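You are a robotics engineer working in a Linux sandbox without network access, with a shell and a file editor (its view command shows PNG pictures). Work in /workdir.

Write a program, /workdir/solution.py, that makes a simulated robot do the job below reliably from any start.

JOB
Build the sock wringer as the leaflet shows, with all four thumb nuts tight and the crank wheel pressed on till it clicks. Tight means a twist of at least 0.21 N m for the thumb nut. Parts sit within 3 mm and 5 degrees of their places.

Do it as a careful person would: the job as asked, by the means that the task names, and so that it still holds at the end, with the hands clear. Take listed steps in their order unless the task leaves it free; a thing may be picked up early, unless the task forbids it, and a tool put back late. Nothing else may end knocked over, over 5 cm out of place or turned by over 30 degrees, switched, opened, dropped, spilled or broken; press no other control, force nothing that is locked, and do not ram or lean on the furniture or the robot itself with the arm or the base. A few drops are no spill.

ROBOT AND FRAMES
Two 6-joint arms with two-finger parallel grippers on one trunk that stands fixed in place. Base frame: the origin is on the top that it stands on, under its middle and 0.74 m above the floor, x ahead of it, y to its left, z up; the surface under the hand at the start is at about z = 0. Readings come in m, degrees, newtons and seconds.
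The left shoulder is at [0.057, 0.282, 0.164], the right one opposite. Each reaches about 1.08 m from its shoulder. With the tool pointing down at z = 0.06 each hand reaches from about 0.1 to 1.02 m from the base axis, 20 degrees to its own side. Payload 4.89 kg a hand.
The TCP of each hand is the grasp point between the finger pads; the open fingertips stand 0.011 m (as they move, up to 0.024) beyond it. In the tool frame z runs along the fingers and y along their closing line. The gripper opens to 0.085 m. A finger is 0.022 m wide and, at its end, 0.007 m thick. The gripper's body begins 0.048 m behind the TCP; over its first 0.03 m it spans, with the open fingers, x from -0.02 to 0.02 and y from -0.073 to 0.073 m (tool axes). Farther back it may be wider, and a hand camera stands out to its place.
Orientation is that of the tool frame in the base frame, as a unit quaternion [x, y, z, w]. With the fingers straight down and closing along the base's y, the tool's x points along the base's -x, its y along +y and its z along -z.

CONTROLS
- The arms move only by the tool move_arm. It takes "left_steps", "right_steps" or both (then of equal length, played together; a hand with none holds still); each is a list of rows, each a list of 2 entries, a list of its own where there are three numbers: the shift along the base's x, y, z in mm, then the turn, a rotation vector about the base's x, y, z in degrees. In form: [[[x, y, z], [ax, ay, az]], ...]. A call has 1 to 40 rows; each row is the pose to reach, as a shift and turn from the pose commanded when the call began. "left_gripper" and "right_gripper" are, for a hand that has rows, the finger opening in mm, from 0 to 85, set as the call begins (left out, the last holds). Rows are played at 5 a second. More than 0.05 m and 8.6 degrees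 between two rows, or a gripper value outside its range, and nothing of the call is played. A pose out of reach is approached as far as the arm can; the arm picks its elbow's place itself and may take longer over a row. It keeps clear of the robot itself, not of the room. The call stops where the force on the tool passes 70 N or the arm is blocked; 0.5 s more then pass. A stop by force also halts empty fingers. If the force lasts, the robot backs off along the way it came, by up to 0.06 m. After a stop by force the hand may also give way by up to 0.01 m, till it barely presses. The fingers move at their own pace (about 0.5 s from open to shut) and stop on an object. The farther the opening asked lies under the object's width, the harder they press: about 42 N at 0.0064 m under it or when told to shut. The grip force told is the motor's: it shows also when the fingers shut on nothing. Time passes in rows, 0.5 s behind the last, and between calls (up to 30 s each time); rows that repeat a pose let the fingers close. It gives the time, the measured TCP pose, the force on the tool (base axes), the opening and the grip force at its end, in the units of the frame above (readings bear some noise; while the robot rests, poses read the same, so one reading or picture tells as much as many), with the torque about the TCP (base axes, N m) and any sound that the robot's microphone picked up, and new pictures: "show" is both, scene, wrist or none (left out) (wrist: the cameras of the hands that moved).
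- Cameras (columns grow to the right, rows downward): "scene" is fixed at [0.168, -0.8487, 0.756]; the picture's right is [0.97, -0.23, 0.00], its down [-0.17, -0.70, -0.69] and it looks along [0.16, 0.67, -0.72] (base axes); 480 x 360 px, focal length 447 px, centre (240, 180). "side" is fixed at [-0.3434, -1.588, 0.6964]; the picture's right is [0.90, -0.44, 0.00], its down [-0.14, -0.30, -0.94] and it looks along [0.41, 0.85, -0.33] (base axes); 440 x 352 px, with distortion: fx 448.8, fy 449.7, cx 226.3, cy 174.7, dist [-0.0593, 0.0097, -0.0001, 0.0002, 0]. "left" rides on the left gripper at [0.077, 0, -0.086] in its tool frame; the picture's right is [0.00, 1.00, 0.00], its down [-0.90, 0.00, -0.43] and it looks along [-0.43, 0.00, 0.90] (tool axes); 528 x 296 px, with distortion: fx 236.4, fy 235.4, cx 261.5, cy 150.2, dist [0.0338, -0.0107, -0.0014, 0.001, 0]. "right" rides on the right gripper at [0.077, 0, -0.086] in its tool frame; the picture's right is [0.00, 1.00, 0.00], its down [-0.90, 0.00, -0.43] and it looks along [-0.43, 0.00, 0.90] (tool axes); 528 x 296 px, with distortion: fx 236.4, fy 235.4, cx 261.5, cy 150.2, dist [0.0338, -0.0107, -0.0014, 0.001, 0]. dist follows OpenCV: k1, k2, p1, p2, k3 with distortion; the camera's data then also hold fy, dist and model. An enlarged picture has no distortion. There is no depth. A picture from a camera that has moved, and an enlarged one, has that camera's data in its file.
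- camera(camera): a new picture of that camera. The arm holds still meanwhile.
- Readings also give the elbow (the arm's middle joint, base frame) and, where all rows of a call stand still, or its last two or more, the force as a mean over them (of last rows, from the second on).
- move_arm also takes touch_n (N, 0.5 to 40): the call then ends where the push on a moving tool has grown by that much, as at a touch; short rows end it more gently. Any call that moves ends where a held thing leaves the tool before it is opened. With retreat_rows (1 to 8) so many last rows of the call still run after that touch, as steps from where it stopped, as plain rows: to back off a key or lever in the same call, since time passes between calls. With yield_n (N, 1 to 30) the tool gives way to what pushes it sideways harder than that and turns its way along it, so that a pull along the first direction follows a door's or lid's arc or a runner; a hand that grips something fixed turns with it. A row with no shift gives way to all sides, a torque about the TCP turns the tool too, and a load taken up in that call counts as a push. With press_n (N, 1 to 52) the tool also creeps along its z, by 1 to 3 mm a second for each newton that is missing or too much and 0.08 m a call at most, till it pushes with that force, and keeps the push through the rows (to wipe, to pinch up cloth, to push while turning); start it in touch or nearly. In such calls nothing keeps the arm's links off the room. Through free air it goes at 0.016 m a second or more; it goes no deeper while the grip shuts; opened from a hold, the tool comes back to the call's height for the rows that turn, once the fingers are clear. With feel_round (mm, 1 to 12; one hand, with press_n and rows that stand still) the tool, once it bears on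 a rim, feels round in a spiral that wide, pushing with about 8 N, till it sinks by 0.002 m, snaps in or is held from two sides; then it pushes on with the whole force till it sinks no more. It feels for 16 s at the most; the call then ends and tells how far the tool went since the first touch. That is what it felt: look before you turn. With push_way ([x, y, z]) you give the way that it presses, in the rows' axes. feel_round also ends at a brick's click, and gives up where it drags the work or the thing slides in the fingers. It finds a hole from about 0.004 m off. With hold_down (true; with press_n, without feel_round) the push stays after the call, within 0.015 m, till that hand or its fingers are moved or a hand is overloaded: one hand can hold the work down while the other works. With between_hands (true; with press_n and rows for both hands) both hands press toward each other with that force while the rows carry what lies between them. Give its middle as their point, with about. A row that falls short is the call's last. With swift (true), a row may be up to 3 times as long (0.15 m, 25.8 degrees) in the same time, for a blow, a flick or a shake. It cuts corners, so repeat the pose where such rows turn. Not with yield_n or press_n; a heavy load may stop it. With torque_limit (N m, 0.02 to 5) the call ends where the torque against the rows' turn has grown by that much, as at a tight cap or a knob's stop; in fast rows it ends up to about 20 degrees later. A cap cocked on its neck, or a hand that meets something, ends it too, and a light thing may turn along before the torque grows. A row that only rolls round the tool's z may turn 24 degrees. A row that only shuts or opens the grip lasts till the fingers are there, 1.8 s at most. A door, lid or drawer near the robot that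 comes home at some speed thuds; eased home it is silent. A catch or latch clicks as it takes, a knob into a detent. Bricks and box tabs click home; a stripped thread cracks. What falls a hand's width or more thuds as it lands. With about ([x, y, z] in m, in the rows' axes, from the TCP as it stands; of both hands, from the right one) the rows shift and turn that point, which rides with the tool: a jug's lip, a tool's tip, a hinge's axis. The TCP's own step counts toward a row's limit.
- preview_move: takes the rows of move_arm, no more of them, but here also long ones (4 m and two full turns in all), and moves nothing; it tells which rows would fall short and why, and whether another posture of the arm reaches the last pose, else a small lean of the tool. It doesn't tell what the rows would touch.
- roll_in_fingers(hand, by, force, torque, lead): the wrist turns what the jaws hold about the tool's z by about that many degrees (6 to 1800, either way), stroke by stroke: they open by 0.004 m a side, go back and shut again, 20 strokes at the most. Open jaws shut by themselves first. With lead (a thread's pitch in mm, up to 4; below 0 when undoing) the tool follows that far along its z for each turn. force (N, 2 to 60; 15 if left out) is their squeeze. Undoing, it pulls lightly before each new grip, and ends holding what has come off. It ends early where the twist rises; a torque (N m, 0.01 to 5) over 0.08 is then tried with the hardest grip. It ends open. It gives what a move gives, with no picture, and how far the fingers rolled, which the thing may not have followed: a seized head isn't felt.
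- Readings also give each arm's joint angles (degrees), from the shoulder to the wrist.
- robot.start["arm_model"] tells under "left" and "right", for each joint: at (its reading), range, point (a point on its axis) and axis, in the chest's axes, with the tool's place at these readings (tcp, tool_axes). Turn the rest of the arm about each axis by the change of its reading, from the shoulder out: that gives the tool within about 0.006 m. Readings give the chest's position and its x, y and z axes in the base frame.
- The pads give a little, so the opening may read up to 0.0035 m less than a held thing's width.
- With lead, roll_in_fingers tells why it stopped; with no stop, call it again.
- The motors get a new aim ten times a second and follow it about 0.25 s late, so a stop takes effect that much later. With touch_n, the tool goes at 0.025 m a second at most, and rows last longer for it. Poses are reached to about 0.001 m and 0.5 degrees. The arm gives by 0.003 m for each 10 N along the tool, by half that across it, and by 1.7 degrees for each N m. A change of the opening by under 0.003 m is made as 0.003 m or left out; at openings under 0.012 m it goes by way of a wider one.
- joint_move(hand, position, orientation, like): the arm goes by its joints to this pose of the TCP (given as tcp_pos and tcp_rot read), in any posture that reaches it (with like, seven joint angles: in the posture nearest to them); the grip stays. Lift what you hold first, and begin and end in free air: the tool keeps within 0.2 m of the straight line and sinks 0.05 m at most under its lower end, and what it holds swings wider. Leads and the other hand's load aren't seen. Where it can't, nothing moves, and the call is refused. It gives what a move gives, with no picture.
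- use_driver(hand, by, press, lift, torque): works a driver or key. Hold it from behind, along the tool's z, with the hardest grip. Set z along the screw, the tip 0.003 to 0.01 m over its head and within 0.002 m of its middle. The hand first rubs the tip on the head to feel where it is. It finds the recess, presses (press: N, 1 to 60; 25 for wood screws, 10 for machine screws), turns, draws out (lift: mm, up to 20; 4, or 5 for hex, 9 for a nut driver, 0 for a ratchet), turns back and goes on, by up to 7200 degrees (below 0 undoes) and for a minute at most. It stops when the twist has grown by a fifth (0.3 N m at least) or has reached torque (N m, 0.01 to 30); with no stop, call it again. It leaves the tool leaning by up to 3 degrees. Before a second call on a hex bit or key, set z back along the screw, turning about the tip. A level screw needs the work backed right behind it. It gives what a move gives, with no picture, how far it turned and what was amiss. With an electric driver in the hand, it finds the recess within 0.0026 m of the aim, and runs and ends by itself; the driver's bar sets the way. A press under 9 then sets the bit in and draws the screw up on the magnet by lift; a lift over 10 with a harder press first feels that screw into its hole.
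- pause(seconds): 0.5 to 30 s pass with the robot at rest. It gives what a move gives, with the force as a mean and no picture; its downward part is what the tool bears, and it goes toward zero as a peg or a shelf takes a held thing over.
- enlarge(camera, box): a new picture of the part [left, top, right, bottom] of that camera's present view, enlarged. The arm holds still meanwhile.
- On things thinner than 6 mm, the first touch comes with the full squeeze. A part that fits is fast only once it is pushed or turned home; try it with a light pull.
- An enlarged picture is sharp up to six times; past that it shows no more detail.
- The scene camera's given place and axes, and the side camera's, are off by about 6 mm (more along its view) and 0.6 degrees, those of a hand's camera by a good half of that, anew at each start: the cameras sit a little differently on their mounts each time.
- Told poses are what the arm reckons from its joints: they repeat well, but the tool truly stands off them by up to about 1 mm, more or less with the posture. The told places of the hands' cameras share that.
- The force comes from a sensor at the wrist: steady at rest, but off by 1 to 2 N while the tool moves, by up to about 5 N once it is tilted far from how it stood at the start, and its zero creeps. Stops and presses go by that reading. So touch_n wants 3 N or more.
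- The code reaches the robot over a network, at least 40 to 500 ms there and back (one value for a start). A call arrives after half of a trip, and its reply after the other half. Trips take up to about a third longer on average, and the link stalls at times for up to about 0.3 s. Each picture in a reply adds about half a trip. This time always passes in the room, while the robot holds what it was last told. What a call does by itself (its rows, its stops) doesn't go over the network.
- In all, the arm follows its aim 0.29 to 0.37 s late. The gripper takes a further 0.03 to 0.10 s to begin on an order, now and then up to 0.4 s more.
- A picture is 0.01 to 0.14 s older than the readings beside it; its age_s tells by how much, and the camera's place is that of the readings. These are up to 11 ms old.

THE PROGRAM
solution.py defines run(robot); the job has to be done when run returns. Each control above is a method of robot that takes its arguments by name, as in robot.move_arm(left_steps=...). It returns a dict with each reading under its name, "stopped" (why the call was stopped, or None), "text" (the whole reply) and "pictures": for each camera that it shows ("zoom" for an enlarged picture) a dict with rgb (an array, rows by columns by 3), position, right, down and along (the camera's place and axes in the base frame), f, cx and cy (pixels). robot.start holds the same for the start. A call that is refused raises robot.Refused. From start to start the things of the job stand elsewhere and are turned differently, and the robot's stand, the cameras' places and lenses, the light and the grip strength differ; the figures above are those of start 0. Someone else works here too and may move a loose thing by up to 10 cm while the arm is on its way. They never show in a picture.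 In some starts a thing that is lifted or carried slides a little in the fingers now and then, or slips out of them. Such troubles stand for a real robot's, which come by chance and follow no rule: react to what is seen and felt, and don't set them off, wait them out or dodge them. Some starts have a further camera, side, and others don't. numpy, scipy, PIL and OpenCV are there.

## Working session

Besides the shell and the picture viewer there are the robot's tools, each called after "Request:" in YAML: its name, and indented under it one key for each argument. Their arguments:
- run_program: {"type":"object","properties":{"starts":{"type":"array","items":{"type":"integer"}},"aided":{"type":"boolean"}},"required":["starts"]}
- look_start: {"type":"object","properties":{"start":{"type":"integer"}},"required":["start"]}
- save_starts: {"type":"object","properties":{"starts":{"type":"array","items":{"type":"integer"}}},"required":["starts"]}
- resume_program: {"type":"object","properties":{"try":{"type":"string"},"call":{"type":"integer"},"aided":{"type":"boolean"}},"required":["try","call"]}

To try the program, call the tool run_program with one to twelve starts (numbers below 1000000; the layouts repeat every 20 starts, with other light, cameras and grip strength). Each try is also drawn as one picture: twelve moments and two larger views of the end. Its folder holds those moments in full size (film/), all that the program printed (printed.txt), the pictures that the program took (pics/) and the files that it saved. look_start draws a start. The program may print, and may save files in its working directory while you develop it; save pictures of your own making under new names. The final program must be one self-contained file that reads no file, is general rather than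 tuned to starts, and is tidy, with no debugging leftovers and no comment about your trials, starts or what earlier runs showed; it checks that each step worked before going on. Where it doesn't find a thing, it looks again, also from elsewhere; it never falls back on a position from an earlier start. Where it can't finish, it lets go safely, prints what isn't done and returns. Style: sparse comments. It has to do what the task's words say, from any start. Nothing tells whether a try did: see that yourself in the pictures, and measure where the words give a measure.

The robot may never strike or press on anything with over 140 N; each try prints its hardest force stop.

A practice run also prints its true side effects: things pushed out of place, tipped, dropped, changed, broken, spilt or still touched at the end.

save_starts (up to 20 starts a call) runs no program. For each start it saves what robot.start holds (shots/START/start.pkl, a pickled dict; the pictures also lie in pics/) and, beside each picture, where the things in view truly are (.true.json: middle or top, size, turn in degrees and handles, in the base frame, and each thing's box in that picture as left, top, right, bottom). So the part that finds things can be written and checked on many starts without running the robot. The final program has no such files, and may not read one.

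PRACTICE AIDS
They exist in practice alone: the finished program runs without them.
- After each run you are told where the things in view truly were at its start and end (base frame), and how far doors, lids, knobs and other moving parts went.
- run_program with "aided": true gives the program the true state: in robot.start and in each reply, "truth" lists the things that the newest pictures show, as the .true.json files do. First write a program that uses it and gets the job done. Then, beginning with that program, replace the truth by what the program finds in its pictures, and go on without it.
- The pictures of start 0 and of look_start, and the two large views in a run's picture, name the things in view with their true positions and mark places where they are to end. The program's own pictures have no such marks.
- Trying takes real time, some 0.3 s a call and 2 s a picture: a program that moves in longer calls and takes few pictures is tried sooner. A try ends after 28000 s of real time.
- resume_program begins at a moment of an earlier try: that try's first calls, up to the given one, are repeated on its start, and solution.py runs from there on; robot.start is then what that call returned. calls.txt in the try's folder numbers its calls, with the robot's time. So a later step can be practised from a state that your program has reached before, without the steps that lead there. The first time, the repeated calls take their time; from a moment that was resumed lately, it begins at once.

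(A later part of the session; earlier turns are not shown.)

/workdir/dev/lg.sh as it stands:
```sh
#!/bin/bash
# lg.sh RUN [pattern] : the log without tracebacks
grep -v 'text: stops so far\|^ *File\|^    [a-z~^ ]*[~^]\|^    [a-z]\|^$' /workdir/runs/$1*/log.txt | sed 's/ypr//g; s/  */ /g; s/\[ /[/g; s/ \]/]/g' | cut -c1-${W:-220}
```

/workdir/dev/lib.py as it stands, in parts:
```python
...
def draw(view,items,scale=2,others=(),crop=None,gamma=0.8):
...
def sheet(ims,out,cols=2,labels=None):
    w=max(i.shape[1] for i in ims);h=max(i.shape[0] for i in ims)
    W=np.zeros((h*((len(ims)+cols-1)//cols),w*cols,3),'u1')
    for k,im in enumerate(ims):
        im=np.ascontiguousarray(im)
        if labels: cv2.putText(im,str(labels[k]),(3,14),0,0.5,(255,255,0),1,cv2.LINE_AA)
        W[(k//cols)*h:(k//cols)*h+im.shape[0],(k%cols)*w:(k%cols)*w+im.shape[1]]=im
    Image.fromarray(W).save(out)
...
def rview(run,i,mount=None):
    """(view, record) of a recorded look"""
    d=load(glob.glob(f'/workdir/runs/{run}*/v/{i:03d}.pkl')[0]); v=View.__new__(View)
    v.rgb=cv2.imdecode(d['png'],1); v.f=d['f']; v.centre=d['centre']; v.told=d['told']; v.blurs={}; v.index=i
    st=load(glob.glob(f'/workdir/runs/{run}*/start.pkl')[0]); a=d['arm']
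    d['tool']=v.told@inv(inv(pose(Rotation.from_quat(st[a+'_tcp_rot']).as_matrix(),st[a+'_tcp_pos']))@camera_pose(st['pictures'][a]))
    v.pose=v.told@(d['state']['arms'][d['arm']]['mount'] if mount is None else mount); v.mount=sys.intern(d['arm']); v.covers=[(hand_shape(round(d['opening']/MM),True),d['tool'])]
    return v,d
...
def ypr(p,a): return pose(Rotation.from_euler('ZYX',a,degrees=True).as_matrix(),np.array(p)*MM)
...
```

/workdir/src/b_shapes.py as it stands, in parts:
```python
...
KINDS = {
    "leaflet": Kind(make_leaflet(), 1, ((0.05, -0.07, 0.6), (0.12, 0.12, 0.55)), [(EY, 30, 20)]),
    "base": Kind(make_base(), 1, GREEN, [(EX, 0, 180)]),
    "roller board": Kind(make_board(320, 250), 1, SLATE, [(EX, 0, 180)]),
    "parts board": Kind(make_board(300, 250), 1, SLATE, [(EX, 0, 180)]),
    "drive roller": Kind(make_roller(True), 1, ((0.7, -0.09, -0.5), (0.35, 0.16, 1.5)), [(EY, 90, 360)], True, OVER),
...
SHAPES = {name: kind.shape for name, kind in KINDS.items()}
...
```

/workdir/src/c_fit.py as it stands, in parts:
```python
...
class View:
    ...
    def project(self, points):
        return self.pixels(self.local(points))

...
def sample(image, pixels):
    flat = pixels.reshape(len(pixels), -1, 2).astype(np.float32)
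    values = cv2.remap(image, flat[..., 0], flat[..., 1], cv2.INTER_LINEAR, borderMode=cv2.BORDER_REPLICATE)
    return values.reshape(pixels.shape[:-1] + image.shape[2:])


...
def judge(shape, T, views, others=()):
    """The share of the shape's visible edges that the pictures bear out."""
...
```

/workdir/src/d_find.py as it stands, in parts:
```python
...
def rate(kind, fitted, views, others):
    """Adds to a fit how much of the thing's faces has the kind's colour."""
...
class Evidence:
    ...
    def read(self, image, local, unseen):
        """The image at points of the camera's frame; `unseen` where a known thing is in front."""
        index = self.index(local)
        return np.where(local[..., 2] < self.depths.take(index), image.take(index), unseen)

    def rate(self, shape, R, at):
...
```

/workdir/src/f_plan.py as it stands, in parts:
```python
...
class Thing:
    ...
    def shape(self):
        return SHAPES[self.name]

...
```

```bash
cd /workdir && cat > dev/t74.py <<'E'
exec(open('/workdir/dev/lib.py').read())
ims=[];lab=[]
for run,i,n,T in (('036_start96',121,'nut',ypr((73.1,261.7,8.6),(0,0,0))),('036_start96',122,'nut',ypr((73.1,261.7,8.6),(0,0,0))),('036_start96',123,'nut',ypr((73.1,261.7,8.6),(0,0,0))),
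   ('036_start118',119,'crank',ypr((260.8,100.3,26.9),(-121.7,0,0))),('036_start118',120,'crank',ypr((260.8,100.3,26.9),(-121.7,0,0))),('036_start118',127,'crank',ypr((260.8,100.3,26.9),(-121.7,0,0)))):
    v,d=rview(run,i); im=draw(v,[(SHAPES[n],T)],1); s=520/im.shape[1]
    ims.append(cv2.resize(im,None,fx=s,fy=s,interpolation=cv2.INTER_AREA)); 
    f=rate(KINDS[n],judge(SHAPES[n],T,[v]),[v],[]); 
    faces=v.faces(SHAPES[n],T); t=sample(v.tints,v.project(faces)[None])[0]
    lab.append('%s %d %.2f/%.2f'%(run[4:],i,f.support,f.colour)); print(lab[-1],v.rgb.shape,np.median(t,0),KINDS[n].tint)
sheet(ims,'pics/a.png',3,lab)
E
python3 dev/t74.py; grep -n "KINDS" -A22 src/b_shapes.py | sed -n 1,60p | cut -c1-200
```

```text
start96 121 0.65/0.97 (296, 528, 3) [ 0.153  -0.5901  0.2259  0.376 ] ((0.17, -0.6, 0), (0.2, 0.33, 2))
start96 122 0.62/0.94 (296, 528, 3) [ 0.1831 -0.5655 -0.0052  0.    ] ((0.17, -0.6, 0), (0.2, 0.33, 2))
start96 123 0.19/0.97 (296, 528, 3) [ 0.1903 -0.6199  0.0779  0.    ] ((0.17, -0.6, 0), (0.2, 0.33, 2))
start118 119 0.82/0.56 (556, 527, 3) [ 0.0614 -0.0329 -0.447   0.    ] ((0.01, 0, -0.9), (0.09, 0.09, 0.8))
start118 120 0.68/0.13 (562, 527, 3) [ 0.0708 -0.0559 -0.1034  0.    ] ((0.01, 0, -0.9), (0.09, 0.09, 0.8))
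start118 127 0.54/0.10 (556, 527, 3) [ 0.0719 -0.057  -0.0657  0.    ] ((0.01, 0, -0.9), (0.09, 0.09, 0.8))
306:KINDS = {
307-    "leaflet": Kind(make_leaflet(), 1, ((0.05, -0.07, 0.6), (0.12, 0.12, 0.55)), [(EY, 30, 20)]),
308-    "base": Kind(make_base(), 1, GREEN, [(EX, 0, 180)]),
309-    "roller board": Kind(make_board(320, 250), 1, SLATE, [(EX, 0, 180)]),
310-    "parts board": Kind(make_board(300, 250), 1, SLATE, [(EX, 0, 180)]),
311-    "drive roller": Kind(make_roller(True), 1, ((0.7, -0.09, -0.5), (0.35, 0.16, 1.5)), [(EY, 90, 360)], True, OVER),
312-    "lower roller": Kind(make_roller(False), 1, ((0.11, -0.2, 0.1), (0.09, 0.11, 1.2)), [(EY, 90, 180)], True),
313-    "bridge": Kind(make_bridge(), 1, GREEN, [(EX, 0, 180)]),
314-    "tray": Kind(make_tray(), 1, ((0.04, -0.04, 0.6), (0.09, 0.09, 0.55)), [(EX, 0, 180)]),
315-    "block": Kind(make_block(), 4, ((0.26, -0.35, 0), (0.16, 0.15, 2)), [(EX, 0, 180), (EX, 90, 360)], False, OVER),
316-    "crank": Kind(make_crank(), 1, ((0.01, 0, -0.9), (0.09, 0.09, 0.8)),
317-                  [(EX, 0, 360)] + [(turn(EZ, spin)[:3, 1], 36, 360) for spin in range(0, 360, 72)], False, OVER),
318-    "nut": Kind(make_nut(), 4, ((0.17, -0.6, 0), (0.2, 0.33, 2)),
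319-                [(EY, 0, 1), (EY, 40, 360), (EY, 180, 1)], True, shift(z=5 * MM) @ OVER),
320-    "spring": Kind(make_spring(), 4, ((0.6, -0.53, -0.3), (0.27, 0.25, 2)),
321-                   [(EY, 0, 1), (EY, 30, 360), (EY, 90, 180)], True),
322-    "plate": Kind(make_plate(), 2, ((0.03, -0.02, 0.3), (0.13, 0.13, 1.2)), [(EX, 0, 180)]),
323-}
324:SHAPES = {name: kind.shape for name, kind in KINDS.items()}
325-BOARDS = ("roller board", "parts board")
326-FIXTURES = ("leaflet", "base", *BOARDS)
327-
```

View /workdir/pics/a.png

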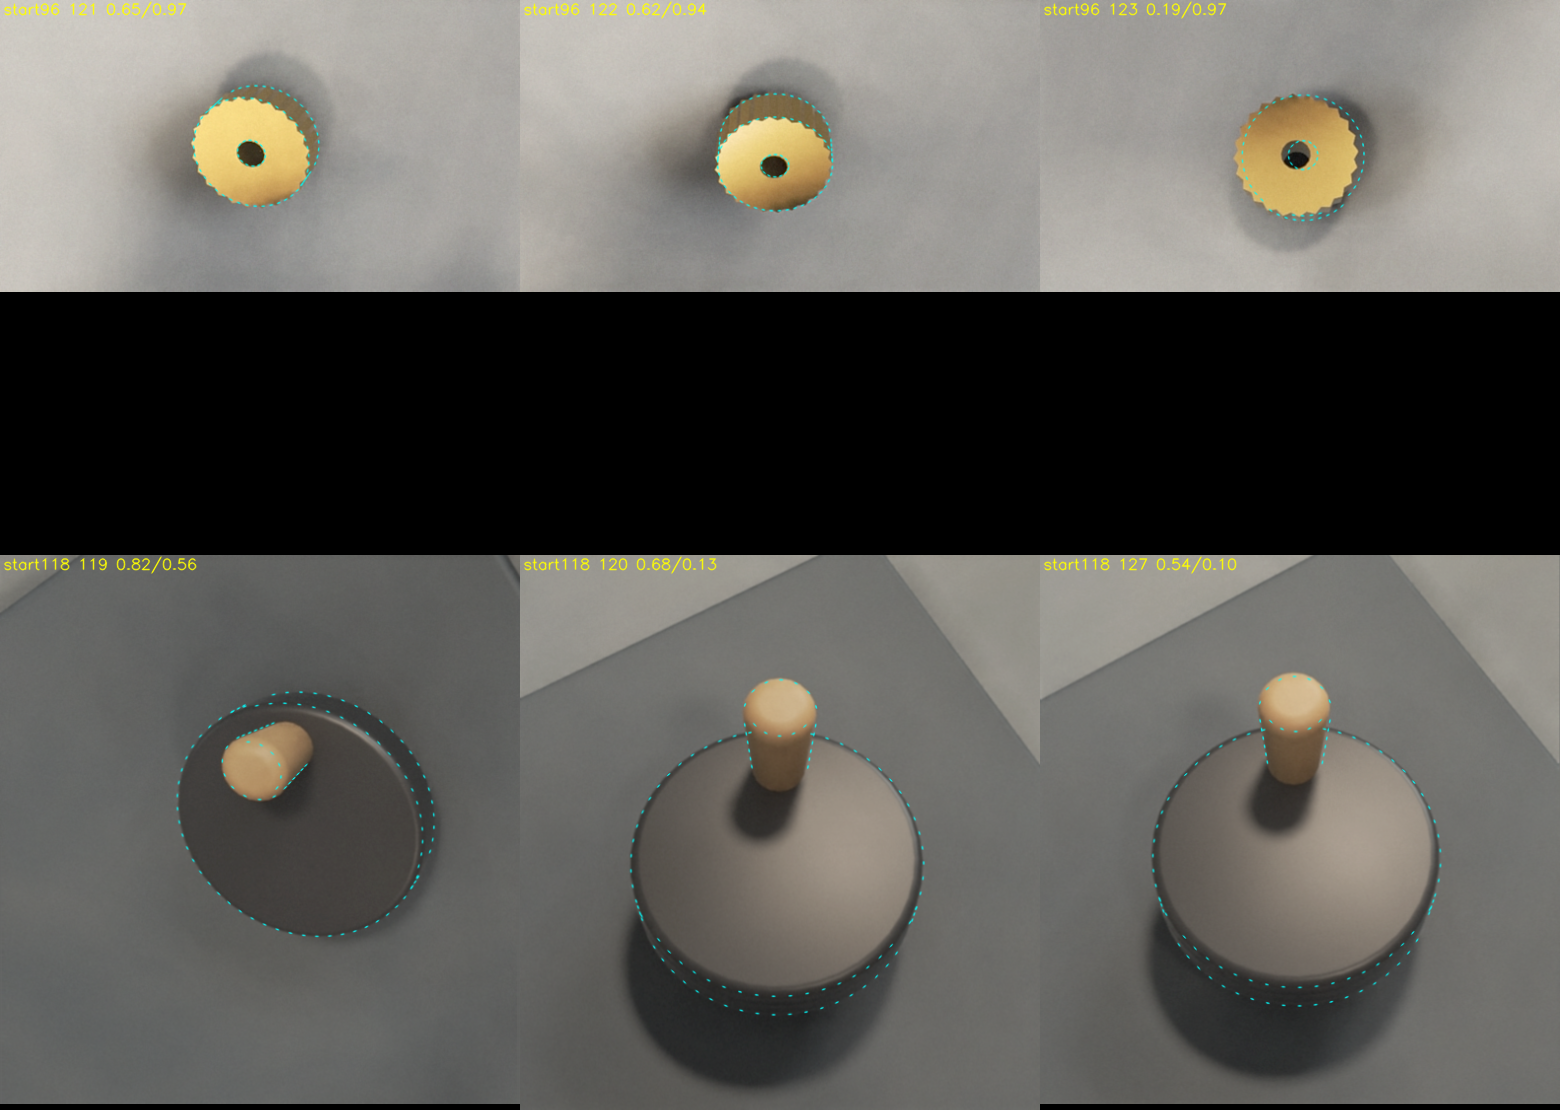

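```bash
cd /workdir && cat src/f_plan.py
```

```text
# ---------------------------------------------------------------- planning

@dataclass(eq=False)
class Thing:
    name: str
    pose: np.ndarray
    seat: np.ndarray = None
    refused: list = field(default_factory=list)
    setbacks: list = field(default_factory=list)

    @property
    def shape(self):
        return SHAPES[self.name]

    @property
    def loose(self):
        return self.seat is None and self.name not in FIXTURES

    def corners(self, margin=0.0):
        box = itertools.product(*zip(self.shape.low - margin, self.shape.high + margin))
        return apply(self.pose, list(box))


class Obstacles:
    """Gaps to the table and to the things on it."""

    def __init__(self, things):
        slabs = [t for t in things if t.name == "leaflet" or t.name in BOARDS]
        self.slabs = [(t.shape, inv(t.pose), 0.006 * (t.name == "leaflet")) for t in slabs]
        self.cloud = np.vstack([[(0, 0, -1)]] + [apply(t.pose, t.shape.cloud) for t in things if t not in slabs])
        self.tree = cKDTree(self.cloud)

    def gap(self, shape, T, limit=0.02):
        cloud = apply(T, shape.cloud)
        gap = min(limit, cloud[:, 2].min())
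        for slab, back, margin in self.slabs:
            if margin or gap + BOARD * MM > cloud[:, 2].min():
                gap = min(gap, slab.depth(apply(back, cloud)).min() - margin)
        near = self.cloud[self.cloud[:, 2] > cloud[:, 2].min() - limit]
        near = apply(inv(T), near)
        near = near[((near > shape.low - limit) & (near < shape.high + limit)).all(1)]
        return min(gap, shape.depth(near).min()) if len(near) else gap

    def clear_of(self, links):
        """Whether the arm, from the elbow to the wrist, keeps off everything."""
        links = links[3:7]
        t = np.linspace(0, 1, 7)[:, None, None]
        points = links[:, :3] * (1 - t) + links[:, 3:6] * t
        gap = np.minimum(self.tree.query(points, distance_upper_bound=0.1)[0], points[..., 2])
        for slab, back, _ in self.slabs:
            gap = np.minimum(gap, slab.depth(apply(back, points)))
        return (gap - links[:, 6]).min() > 0.015


@dataclass(eq=False)
class Grasp:
    """The tool's pose in the part's frame. Only a firm grasp is used to fit the part."""
    pose: np.ndarray
    width: float
    cost: float
    firm: bool


def grasp_family(centre, closing, width, approach, tilts, depths, cost, firm=False):
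    """Grasps whose fingertips reach past `centre` by one of the depths (mm), the first preferred."""
    for degrees, (rank, depth), flip in itertools.product(tilts, enumerate(depths), (1, -1)):
        z = turn(closing, degrees)[:3, :3] @ approach
        at = np.array(centre) * MM + z * (depth * MM - fingertip(width * MM))
        yield Grasp(frame(flip * closing, z, at), width * MM, cost + 0.25 * rank, firm)


@functools.cache
def grasps(name):
    around = range(0, 360, 15)
    radial = [turn(EZ, a)[:3, 1] for a in np.arange(0, 180, 3.75 if "roller" in name else 15)]
    if name == "block":
        families = [((0, 0, 18.5), EY, 18, -EZ, [0], (20, 13, 10), 0, True), ((0, 0, 0), EX, 80, -EZ, around, (6, 1, -2), 1)]
        families += [((x, 0, 0), closing, width, -np.cross(EX, closing), around, (6, 1, -2), 0.6 + abs(x) / 50)
                     for x in (0, -22, 22) for closing, width in ((EY, 18), (EZ, 37))]
    elif name == "plate":
        families = [((0, 0, 0), EY, 18, -EZ, (0, 180), (3, 1), 0, True), ((0, 0, 0), EX, 80, -EZ, (0, 180), (3, 1), 0.2, True),
                    ((0, 0, 0), EX, 80, -EZ, around, (2, -2, -5), 1), ((0, 0, 0), EZ, 10, EY, around, (5, 1), 1)]
        families += [((x, 0, 0), EY, 18, -EZ, around, (2.5, -1), 1) for x in (-25, 25)]
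    elif name == "spring":
        families = [((0, 0, 0), closing, 18, -EZ, around, (5, 1), 0, True) for closing in radial]
        families += [((0, 0, 0), closing, 18, -EZ, around, (-1.5, -3), 0.6) for closing in radial]
        families += [((0, 0, 0), EZ, 16, EX, around, (5, 1), 1)]
    elif name == "nut":
        families = [((0, 0, 2.5), closing, 27.6, -EZ, around, (6, 2.5), 0, True) for closing in radial]
        families += [((0, 0, 2.5), closing, 27.6, -EZ, range(30, 345, 15), (-0.5, -3.5), 0.7) for closing in radial]
        families += [((0, 0, 0), EZ, 15, EX, around, (3,), 1)]
    elif name == "crank":
        families = [((0, 0, 0), closing, 54, -EZ, around, (8, 4), 0, True) for closing in radial]
    elif name == "tray":
        families = [((x, 0, 0), EY, 56, -EZ, (0, -15, 15), (3, 1, -0.5), abs(x) / 40, True) for x in (0, -20, 20, -40, 40)]
    elif name == "bridge":
        families = [((x, 0, 17), EY, 16, -EZ, (0, -15, 15), (10, 7), abs(x) / 30, True) for x in (0, -20, 20)]
    else:
        tilts = [side + lean for side in (0, 180) for lean in (0, 12, -12, 24, -24)]
        families = [((0, 0, 0), closing, 36, np.cross(closing, EZ), tilts, (10, 6), 0, True) for closing in radial]
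    return [grasp for family in families for grasp in grasp_family(*family)]


def levelled(name, T):
    """The same pose, with a round part turned about its axis till its y is level."""
    if not KINDS[name].round:
        return T @ OVER if name == "tray" and T[2, 2] < 0 else T
    axis = T[:3, 2]
    return frame(np.cross(EZ, axis) if abs(axis[2]) < 0.998 else EY, axis, T[:3, 3])


@functools.cache
def likenesses(name):
    """The turns that leave a part looking the same."""
    step = 7.5 if "roller" in name else 15 if KINDS[name].round else 360 if name == "crank" else 180
    spins = [turn(EZ, a) for a in np.arange(0, 360, step)]
    flips = (0, 180) if name in ("plate", "spring", "lower roller") else (0,)
    return [spin @ turn(EX, flip) for spin in spins for flip in flips]


@dataclass
class Target:
    """Where a part is put: it comes in along `way`, from `rise` metres before. A seat is in the base's frame.
    The tool leans by `lean` degrees at most, and `onward` weighs the cost of the move that has to follow."""
    pose: np.ndarray
    way: np.ndarray
    rise: float
    seat: np.ndarray = None
    cost: float = 0.0
    lean: float = 50.0
    onward: float = 0.0

    @property
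    def final(self):
        return self.seat is not None


@dataclass
class Move:
    arm: Arm
    grasp: Grasp
    opening: float
    lift: float
    target: Target
    drop: float
    release: float
    cost: float


HOVER, LIFT, ABOVE, PRESS_OPENING = 0.1, 0.025, (STUD_TOP + 12) * MM, 0.032


def crowding(gap):
    return 0.3 * max(0.0, 4 - gap / MM) ** 1.5 if gap > 0.9 * MM else np.inf


def openings(width):
    return [(min(85, round(width / MM) + extra), cost) for extra, cost in ((12, 0), (6, 0.5))][:1 + (width < 0.075)]


def remembered(method):
    """Keeps a planner's results; poses count as equal when they are within rounding."""
    @functools.wraps(method)
    def lookup(self, *arguments):
        key = method.__name__, *[(a.round(5) + 0.0).tobytes() if isinstance(a, np.ndarray) else a for a in arguments]
        if key not in self.memory:
            self.memory[key] = method(self, *arguments)
        return self.memory[key]
    return lookup


class Planner:
    """Finds how one part gets to its targets, if need be by way of a free spot and a new grasp."""

    def __init__(self, arms, part, things, goals):
        self.arms, self.part, self.goals = arms, part, goals
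        self.obstacles = Obstacles([t for t in things if t is not part])
        self.base = next(t for t in things if t.name == "base")
        self.memory = {}

    @remembered
    def lift(self, start):
        """How far the part goes straight up at first: from the base, till it is over the studs."""
        cloud = apply(inv(self.base.pose) @ start, self.part.shape.cloud)
        inside = (np.abs(cloud[:, :2]) < self.base.shape.high[:2] - 0.008).all(1).any()
        return max(LIFT, inside * (ABOVE - cloud[:, 2].min()))

    @remembered
    def reach(self, arm, T):
        """The cost of an arm's posture at a tool pose."""
        q = arm.joints(T)
        alike = [U for a, U in self.part.refused if a is arm and distance(T, U) < 0.015 and angle(T[:3, 2], U[:3, 2]) < 3]
        if q is None or any(twist(T, U) < 3 for U in alike):
            return np.inf
        links = arm.links(q)
        cramp = max(0.0, -body_gap(links))
        if cramp > 0.028 or not self.obstacles.clear_of(links):
            return np.inf
        yielding = next((min(i, 1) for i, park in enumerate(PARKS) if clear_of_arm(links, arm.other.links(park))), np.inf)
        strain = 0.02 * max(0, abs(q[5]) - 155) + 0.01 * max(0, q[2] - 140) + 0.01 * max(0, q[0] - 55)
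        return strain + 0.001 * abs(q[5]) + 70 * cramp + 0.5 * yielding + len(alike)

    @remembered
    def sweep(self, T, opening, way, length):
        """The hand's least gap as it backs away from a pose against `way`."""
        gap = 1.0
        for back in np.linspace(0, length, int(length / 0.018) + 1 + (length > 0)):
            gap = min(gap, self.obstacles.gap(hand_shape(opening), moved(T, -back * way), 0.005))
            if gap < 0:
                break
        return gap

    @remembered
    def fits_part(self, grasp_pose, opening):
        return hand_shape(opening).depth(apply(inv(grasp_pose), self.part.shape.cloud)).min() > 1.2 * MM

    @remembered
    def picking(self, arm, T, grasp, lift):
        """Cost and opening for taking the part at a tool pose."""
        cost = self.reach(arm, T)
        if cost < np.inf:
            cost += self.reach(arm, T @ shift(z=-HOVER)) + self.reach(arm, moved(T, lift * EZ))
        best = np.inf, 0
        if cost < np.inf:
            for opening, extra in openings(grasp.width):
                if extra + cost < best[0] and self.fits_part(grasp.pose, opening):
                    gap = self.sweep(T, opening, T[:3, 2], HOVER)
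                    if gap > 0:
                        gap = min(gap, self.sweep(T, round(grasp.width / MM), -EZ, lift * (tilt(T) > 5)))
                    best = min(best, (cost + extra + crowding(gap + MM * (gap > 0.9 * MM)), opening))
        return best[0], best[1] * MM

    def putting(self, arm, T, width, target):
        """Cost, height of letting go and opening for putting the part down at a tool pose."""
        best = np.inf, 0, 0
        for drop in (0, 0.004, 0.007, 0.01) if target.final and self.part.name == "plate" else (0,):
            U = moved(T, -drop * target.way)
            cost = 80 * drop + self.reach(arm, U)
            if cost < best[0]:
                cost += self.reach(arm, moved(T, -target.rise * target.way)) + self.reach(arm, U @ shift(z=-HOVER))
            if cost < best[0]:
                gap = self.sweep(U, round(width / MM), target.way, target.rise)
                for opening, extra in openings(width) if gap > 0 else ():
                    least = min(gap, self.sweep(U, opening, U[:3, 2], 0.06))
                    best = min(best, (cost + 0.3 * extra + crowding(least + MM * (least > 0.9 * MM)), drop, opening))
        return best[0], best[1], best[2] * MM

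    def pressing(self):
        """Cost and arm for the crank, its tool poses for pressing on the face and for holding the rim, and the other hand's."""
        options, way = [], -self.part.pose[:3, 2]
        for arm, roll, slant, flip in itertools.product(self.arms, (0, -20, 20), (30, 45, 60, 72), (0, 180)):
            centre = self.part.pose @ turn(EZ, roll) @ turn(EY, -slant) @ frame(EY, -EZ)
            press = moved(centre @ shift(x=-0.01, z=-fingertip(PRESS_OPENING)) @ turn(EZ, flip), -0.006 * way)
            grasp = centre @ shift(z=0.006 - fingertip(0.054)) @ turn(EZ, flip)
            cost = sum(self.reach(arm, T) for T in (press, moved(grasp, 0.01 * way), press @ shift(z=-HOVER)))
            if cost < np.inf:
                cost += crowding(self.sweep(grasp, 68, grasp[:3, 2], HOVER)) + abs(roll) / 40 + abs(slant - 50) / 50
                options.append((cost + twist(press, arm.pose) / 400, arm, press, grasp))
        for cost, arm, press, grasp in sorted(options, key=lambda option: option[0]):
            hold = self.steadying(arm, grasp)
            if hold is not None and cost < np.inf:
                return cost, arm, press, grasp, hold
        return np.inf, None, None, None, None

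    def steadying(self, arm, T):
        """A tool pose in which the other hand holds the wringer by its handle while this one works at T."""
        working = [arm.links(arm.joints(U)) for U in (T, T @ shift(z=-HOVER))]
        options = []
        for x, flip, lean in itertools.product((-30, 0, 30), (1, -1), (0, -15, 15)):
            U = self.base.pose @ shift(x * MM, 0, (HANDLE_FOOT + 2) * MM) @ turn(EY, lean) @ frame(flip * EY, -EZ)
            poses = [U @ shift(z=-fingertip(0.016) - back) for back in (0, 0.06)]
            cost = sum(self.reach(arm.other, V) for V in poses) + abs(lean) / 10
            if cost < np.inf:
                room = min(gaps(arm.other.links(arm.other.joints(V))[2:], links).min() for V in poses for links in working)
                if room > 0.05:
                    options.append((cost - 10 * min(room, 0.1) + abs(x) / 100, poses[0]))
        return min(options, key=lambda option: option[0], default=(0, None))[1]

    def transfer(self, start, targets):
        """The cheapest move from a pose to one of the targets."""
        options = [g for g in grasps(self.part.name) if tilt(start @ g.pose) < 62]
        if not options or not targets:
            return None
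        heights = np.array([t.pose[2, :3] for t in targets]) @ np.array([g.pose[:3, 2] for g in options]).T
        leans = np.degrees(np.arccos(np.clip(-heights, -1, 1)))
        first = np.array([tilt(start @ g.pose) for g in options])
        bounds = ((leans / 45) ** 2 + 0.01 * leans + (first / 45) ** 2 + 0.01 * first
                  + [g.cost for g in options] + np.array([[t.cost] for t in targets]))
        bounds[leans > np.array([[t.lean] for t in targets])] = np.inf
        bounds[np.outer([t.final for t in targets], [not g.firm for g in options])] = np.inf
        best, least, lift = None, np.inf, self.lift(start)
        for index in np.argsort(bounds, axis=None, kind="stable"):
            i, j = np.unravel_index(index, bounds.shape)
            if bounds[i, j] >= 0.85 * least - 0.2:
                break
            target, grasp = targets[i], options[j]
            for arm in self.arms:
                cost, opening = self.picking(arm, start @ grasp.pose, grasp, lift)
                cost += bounds[i, j] + 0.001 * twist(start, target.pose) + 1.5 * self.part.setbacks.count(arm)
                cost += 5 * max(0.0, 0.02 - arm.side * start[1, 3])
                cost += 5 * max(0.0, -0.1 - arm.side * target.pose[1, 3])
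                if cost < least and target.onward:
                    cost += target.onward * self.onward(levelled(self.part.name, target.pose))
                if cost < least:
                    extra, drop, release = self.putting(arm, target.pose @ grasp.pose, grasp.width, target)
                    if cost + extra < least:
                        best, least = Move(arm, grasp, opening, lift, target, drop, release, cost + extra), cost + extra
        return best

    @remembered
    def onward(self, start):
        move = self.transfer(start, self.goals)
        return move.cost if move else np.inf


def route(arm, start, goal, other, opening, obstacles, tries):
    """Tool poses of a clear way between two sets of joint angles, the other arm's links standing as given.
    Besides the plain ways it tries so many random detours, and lets those pass closer to the other arm."""
    hand = hand_shape(round((arm.opening if opening is None else opening) / MM))

    def gap(T):
        return min(obstacles.gap(hand, T), obstacles.gap(arm.held.shape, T @ arm.hold) if arm.held else 1)

    def leg(a, b):
        path = []
        for t in np.linspace(0, 1, int(np.abs((b - a) / (3, 3, 3, 4, 4, 7)).max()) + 2)[1:]:
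            q = a + t * (b - a)
            links, T = arm.links(q), arm.tool(q)
            near_start = np.abs(q - start).max() < 8
            if gap(T) < margin or not (near_start or body_gap(links) > cramp and clear_of_arm(links, other, room)
                                       and obstacles.clear_of(links)):
                return None
            path.append(T)
        return path

    def raised(q, height):
        T = arm.tool(q)
        up = arm.joints(placed(T, (*T[:2, 3], max(T[2, 3], height))))
        return q if up is None else up

    if gap(arm.tool(goal)) < MM:
        return None
    margin = min(0.017, gap(arm.tool(start)) - 2 * MM, 0.8 * gap(arm.tool(goal)))
    cramp = min(0.0, body_gap(arm.links(start)), body_gap(arm.links(goal))) - MM
    room, random = 0.025 if tries else 0.04, np.random.default_rng(0)
    ways = [[]] + [[raised(start, z), raised(goal, z)] for z in (0.19, 0.24, 0.3, 0.38)]
    for z, swing in itertools.product((0, 0.25), (15, 40, -20)):
        over = np.array([swing, -5, 105, 100, 90, (start[5] + goal[5]) / 2])
        ways.append([raised(start, z), over, raised(goal, z)])
    for share in np.linspace(0.1, 1, tries):
        detours = [arm.joints(arm.tool(q + share * random.normal(size=6) * (30, 25, 25, 25, 15, 25))) for q in (start, goal)]
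        ways.append([q for q in detours if q is not None])
    for way in ways:
        stops, path = [start, *way, goal], []
        for a, b in zip(stops, stops[1:]):
            part = leg(a, b)
            if part is None:
                break
            path += part
        else:
            return path
    return None
```

```bash
cd /workdir && for s in 96:"no way to take" 96:"block was not gripped" 99:"plate was not gripped" 105:"bridge was not gripped" 107:"spring was not gripped" 82:"nut was not gripped"; do r=${s%%:*}; p=${s#*:}; echo "=== $r $p"; W=190 dev/lg.sh 036_start$r | grep -v "crank_effort\| fit inspect" | grep -m1 -B7 -A9 "$p" | grep -v "== check\|!! advance\| recover\| examine"; done
```

```text
=== 96 no way to take
 150 221.3 > move_arm left 40 {'touch_n': 5} p [344.9 -210.6 81.9] F [0.2, -0.2, 0.6] M [0.03, 0.04, 0.0] o 0.0179 27.2 | 
 151 223.5 > move_arm left 7 {'touch_n': 5} p [345.2 -210.7 65.] F [0.7, 0.1, 1.4] M [0.03, 0.07, -0.01] o 0.0179 27.6 | row 7 (left): TOUCH
 156 228.6 verify block[344.2 -210.7 34.5] [-0.4 0. 0.] ..
 156 228.6 refine verify block [24] Fit(0.94/0.91 n101 [344.4 -211.6 35.7] [-0.5 -0. -0.1]) d[0.2 -0.89 1.25] r[-0.07 -0.04 -0.05]
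 156 228.6 advance lower roller ..
 156 228.6 choose -> .. 3.9s
 165 243.5 fit find_base stack [25] sup 0.68 n522 d[0.79 0.29 0.] r[-0. 0. 0.45]
 165 243.5 fit find_base stack [25] sup 0.22 n508 d[-1.05 1.63 -0.] r[0. 0. 0.54]
 165 243.5 fit find_base stack [25] sup 0.26 n523 d[-2.54 3.82 -0.] r[-0. -0. -0.92]
 165 243.5 fit find_base stack [25] sup 0.18 n396 d[-1.1 -1.44 0.] r[-0. -0. 1.37]
 165 243.5 fit find_base stack [25] sup 0.23 n523 d[2.9 3.2 0.] r[-0. 0. -0.44]
 165 243.5 fit find_base stack [25] sup 0.20 n497 d[-1.01 1.72 -0.] r[-0. -0. -0.43]
 165 243.5 fit find_base stack [25] sup 0.22 n510 d[0.85 0.49 -0.] r[0. 0. 1.38]
=== 96 block was not gripped
 291 419.3 approach block[160. -80. 9.] [0. 0. 90.] Move(right w37 o49 rel49 drop0 cost7.34 stage lean0 at [160. -200. 9.] [0. 0. 90.]) ..
 300 434.0 refine inspect block [45, 46] Fit(0.88/0.90 n284 [162.1 -80.2 9.4] [0.5 0.1 89.9]) d[2.11 -0.18 0.4] r[-0.11 0.12 0.52]
 300 434.0 inspect -> True 0.5s
 300 434.0 choose -> [block[162.2 -80.2 9.] [0.5 -0. 90.], Move(right w37 o49 rel49 drop0 cost7.27 stage lean0 at [160. -200. 9.] [0. 0. 90.])] 0.2s
 301 434.0 approach -> Move(right w37 o49 rel49 drop0 cost7.27 stage lean0 at [160. -200. 9.] [0. 0. 90.]) 0.9s
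 301 434.0 take block[162.2 -80.2 9.] [0.5 -0. 90.] Move(right w37 o49 rel49 drop0 cost7.27 stage lean0 at [160. -200. 9.] [0. 0. 90.])
 305 443.2 > move_arm right 12 {'touch_n': 7} p [163. -79.9 25.8] F [0.2, -0.2, 0.6] M [0.03, 0.04, 0.02] o 0.0481 0.1 | 
 308 448.7 !! take Failure the block was not gripped
 316 452.8 fit find_base stack [47] sup 0.61 n520 d[0.99 0.61 0.] r[-0. -0. 0.21]
 316 452.8 fit find_base stack [47] sup 0.31 n520 d[-2.54 -1.74 0.] r[-0. 0. 0.62]
 316 452.8 fit find_base stack [47] sup 0.20 n522 d[1.1 -0.96 0.] r[0. -0. -1.89]
 316 452.8 fit find_base stack [47] sup 0.20 n520 d[-1.8 -0.76 0.] r[-0. 0. 0.1]
 316 452.8 fit find_base stack [47] sup 0.37 n520 d[-1.8 2.3 -0.] r[-0. -0. 2.69]
 316 452.8 fit find_base stack [47] sup 0.30 n520 d[-0.7 -1.62 -0.] r[0. -0. -2.02]
=== 99 plate was not gripped
 313 533.5 approach plate[344.4 195.6 13.] [-90. -0. 0.] Move(left w80 o85 rel85 drop0 cost0.81 final lean0 at [348.2 42.1 95.] [177.5 0. 0.]) ..
 320 549.1 refine inspect plate [50, 51] Fit(0.93/0.96 n199 [345. 195.1 12.3] [-89.9 0. 0.6]) d[0.57 -0.57 -0.67] r[0.03 -0.65 0.05]
 320 549.1 inspect -> True 0.4s
 320 549.1 choose -> [plate[344.7 195.1 13.] [-89.9 0. 0.], Move(left w80 o85 rel85 drop0 cost0.81 final lean0 at [348.2 42.1 95.] [177.5 0. 0.])] 0.4s
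 321 549.1 approach -> Move(left w80 o85 rel85 drop0 cost0.81 final lean0 at [348.2 42.1 95.] [177.5 0. 0.]) 0.9s
 321 549.1 take plate[344.7 195.1 13.] [-89.9 0. 0.] Move(left w80 o85 rel85 drop0 cost0.81 final lean0 at [348.2 42.1 95.] [177.5 0. 0.])
 324 557.7 > move_arm left 12 {'touch_n': 7} p [344.9 195.1 24.4] F [0.2, 0.1, 0.3] M [-0.02, 0.02, 0.04] o 0.085 0.0 | 
 327 563.6 !! take Failure the plate was not gripped
 336 573.3 fit find_base stack [52] sup 0.67 n518 d[0.1 0.29 0.] r[0. 0. -0.02]
 336 573.3 fit find_base stack [52] sup 0.45 n518 d[-0.41 1.89 0.] r[-0. -0. 1.35]
 336 573.3 fit find_base stack [52] sup 0.38 n518 d[-3.56 -2.14 0.] r[0. 0. -0.6]
 336 573.3 fit find_base stack [52] sup 0.14 n519 d[0.22 1.32 -0.] r[-0. 0. 0.58]
 336 573.3 fit find_base stack [52] sup 0.39 n518 d[-3.5 1.81 -0.] r[-0. 0. -0.57]
 361 603.9 refine update plate [53, 54, 55, 56] Fit(0.03/0.87 n440 [344.7 194.6 13.2] [-89.9 0.5 -0.2]) d[0.03 -0.42 0.18] r[0.54 0.2 -0.]
=== 105 bridge was not gripped
 538 735.8 approach bridge[377.8 -424.5 13.] [-90.1 -0. 0.] Move(right w16 o28 rel28 drop0 cost0.68 final lean0 at [345. -131.2 120.9] [-90.1 0. 0.]) ..
 547 751.1 refine inspect bridge [87, 88] Fit(0.71/0.76 n466 [377.5 -424.3 12.7] [-90.1 0.3 -0.2]) d[-0.28 0.18 -0.34] r[0.27 0.16 -0.01]
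 547 751.1 inspect -> True 0.5s
 547 751.1 choose -> [bridge[377.6 -424.3 13.] [-90.1 0. -0.], Move(right w16 o28 rel28 drop0 cost0.69 final lean0 at [345. -131.2 120.9] [-90.1 0. 0.])] 0.1s
 548 751.1 approach -> Move(right w16 o28 rel28 drop0 cost0.69 final lean0 at [345. -131.2 120.9] [-90.1 0. 0.]) 0.8s
 548 751.1 take bridge[377.6 -424.3 13.] [-90.1 0. -0.] Move(right w16 o28 rel28 drop0 cost0.69 final lean0 at [345. -131.2 120.9] [-90.1 0. 0.])
 551 758.4 > move_arm right 12 {'touch_n': 7} p [377.4 -424.6 44.9] F [0.0, 0.1, 0.7] M [-0.02, 0.01, -0.01] o 0.0279 0.1 | 
 554 763.8 !! take Failure the bridge was not gripped
 562 768.7 fit find_base stack [89] sup 0.51 n514 d[-0.27 0.79 -0.] r[-0. -0. -0.12]
 562 768.7 fit find_base stack [89] sup 0.14 n516 d[3.03 1. 0.] r[-0. -0. 0.87]
 562 768.7 fit find_base stack [89] sup 0.14 n537 d[2.01 1.35 -0.] r[-0. 0. -0.5]
 586 785.7 refine update bridge [90, 91, 92, 93] Fit(0.05/0.06 n1133 [377.9 -424. 13.1] [-90.1 -0.1 -0.2]) d[0.36 0.35 0.07] r[-0.15 0.2 0.03]
 586 785.7 refine update bridge [90, 91, 92, 93] Fit(0.05/0.06 n1133 [377.9 -424. 13.1] [-90.1 -0.1 -0.2]) d[0.36 0.35 0.07] r[-0.15 0.2 0.03]
 586 785.7 detect bridge [90, 91, 92, 93] 2.5s [Fit(0.70/0.92 n1065 [434.2 -434.6 12.7] [-86.2 0. 0.2])]
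=== 107 spring was not gripped
 410 694.4 approach spring[279.3 183.6 16.] [0. -0. 0.] Move(left w18 o30 rel30 drop0 cost0.21 final lean0 at [455.1 -57.7 108.] [-25.7 0. 0.]) ..
 418 706.8 refine inspect spring [66, 67] Fit(0.88/0.87 n137 [279.3 183.6 16.6] [-8.2 -0.3 -0.]) d[-0.06 0.01 0.64] r[-0.02 -0.25 -8.17]
 418 706.8 inspect -> True 0.3s
 418 706.8 choose -> [spring[279.5 183.5 16.] [-0. 0. -0.], Move(left w18 o30 rel30 drop0 cost0.21 final lean0 at [455.1 -57.7 108.] [-25.7 0. 0.])] 1.1s
 419 706.8 approach -> Move(left w18 o30 rel30 drop0 cost0.21 final lean0 at [455.1 -57.7 108.] [-25.7 0. 0.]) 1.6s
 419 706.8 take spring[279.5 183.5 16.] [-0. 0. -0.] Move(left w18 o30 rel30 drop0 cost0.21 final lean0 at [455.1 -57.7 108.] [-25.7 0. 0.])
 422 716.3 > move_arm left 12 {'touch_n': 7} p [279.4 183.1 35.7] F [-0.2, -0.1, 1.6] M [0.02, -0.01, 0.01] o 0.0304 0.2 | 
 425 722.4 !! take Failure the spring was not gripped
 434 731.5 fit find_base stack [68] sup 0.57 n514 d[0.73 1.21 -0.] r[-0. -0. -0.07]
 434 731.5 fit find_base stack [68] sup 0.44 n514 d[-2.24 2.29 -0.] r[-0. -0. -0.19]
 434 731.5 fit find_base stack [68] sup 0.57 n514 d[-2.94 -1.8 -0.] r[-0. -0. -0.78]
 459 759.1 refine update spring [69, 70, 71, 72] Fit(0.06/0.00 n237 [278.5 183.1 16.4] [-0. 2. -0.6]) d[-0.99 -0.41 0.36] r[-0.59 1.97 0.]
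 459 759.1 refine update spring [69, 70, 71, 72] Fit(0.06/0.00 n237 [278.5 183.1 16.4] [-0. 2. -0.6]) d[-0.99 -0.41 0.36] r[-0.59 1.97 0.]
 459 759.1 detect spring [69, 70, 71, 72] 1.4s [Fit(0.84/0.85 n272 [325.6 104.2 17.] [-4.1 -0.7 -0.4])]
=== 82 nut was not gripped
 677 1203.2 approach nut[223.5 224.3 15.5] [-0. 0. 0.] Move(left w28 o40 rel40 drop0 cost0.43 final lean0 at [365.7 12.2 133.5] [-14.1 -0. 0.]) ..
 683 1216.3 refine inspect nut [110, 111] Fit(0.71/0.88 n166 [223. 224.5 15.3] [20.1 2.6 0.2]) d[-0.48 0.23 -0.24] r[-0.25 2.62 20.07]
 683 1216.3 inspect -> True 0.3s
 683 1216.3 choose -> [nut[223.3 224.6 15.5] [-0. 0. -0.], Move(left w28 o40 rel40 drop0 cost0.43 final lean0 at [365.7 12.2 133.5] [-14.1 -0. 0.])] 0.5s
 684 1216.3 approach -> Move(left w28 o40 rel40 drop0 cost0.43 final lean0 at [365.7 12.2 133.5] [-14.1 -0. 0.]) 0.9s
 684 1216.3 take nut[223.3 224.6 15.5] [-0. 0. -0.] Move(left w28 o40 rel40 drop0 cost0.43 final lean0 at [365.7 12.2 133.5] [-14.1 -0. 0.])
 687 1224.2 > move_arm left 12 {'touch_n': 7} p [223.4 224.6 35.7] F [-0.2, -0.4, 0.0] M [0.08, -0.01, 0.01] o 0.0403 0.0 | 
 690 1229.8 !! take Failure the nut was not gripped
 699 1238.8 fit find_base stack [112] sup 0.61 n572 d[-0.1 0.16 -0.] r[0. -0. 0.01]
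 699 1238.8 fit find_base stack [112] sup 0.17 n566 d[-1.52 1.7 -0.] r[-0. -0. -0.17]
 699 1238.8 fit find_base stack [112] sup 0.18 n570 d[-0.77 -2.85 -0.] r[0. 0. 0.43]
 699 1238.8 fit find_base stack [112] sup 0.15 n565 d[-0.73 -1.42 0.] r[0. 0. -1.55]
 699 1238.8 fit find_base stack [112] sup 0.20 n565 d[0.71 -2.18 -0.] r[0. -0. -0.94]
 699 1238.8 fit find_base stack [112] sup 0.35 n568 d[-1.95 -2.44 -0.] r[0. -0. -2.14]
 699 1238.8 fit find_base stack [112] sup 0.15 n568 d[-0.93 -0.15 0.] r[0. -0. 0.35]
```

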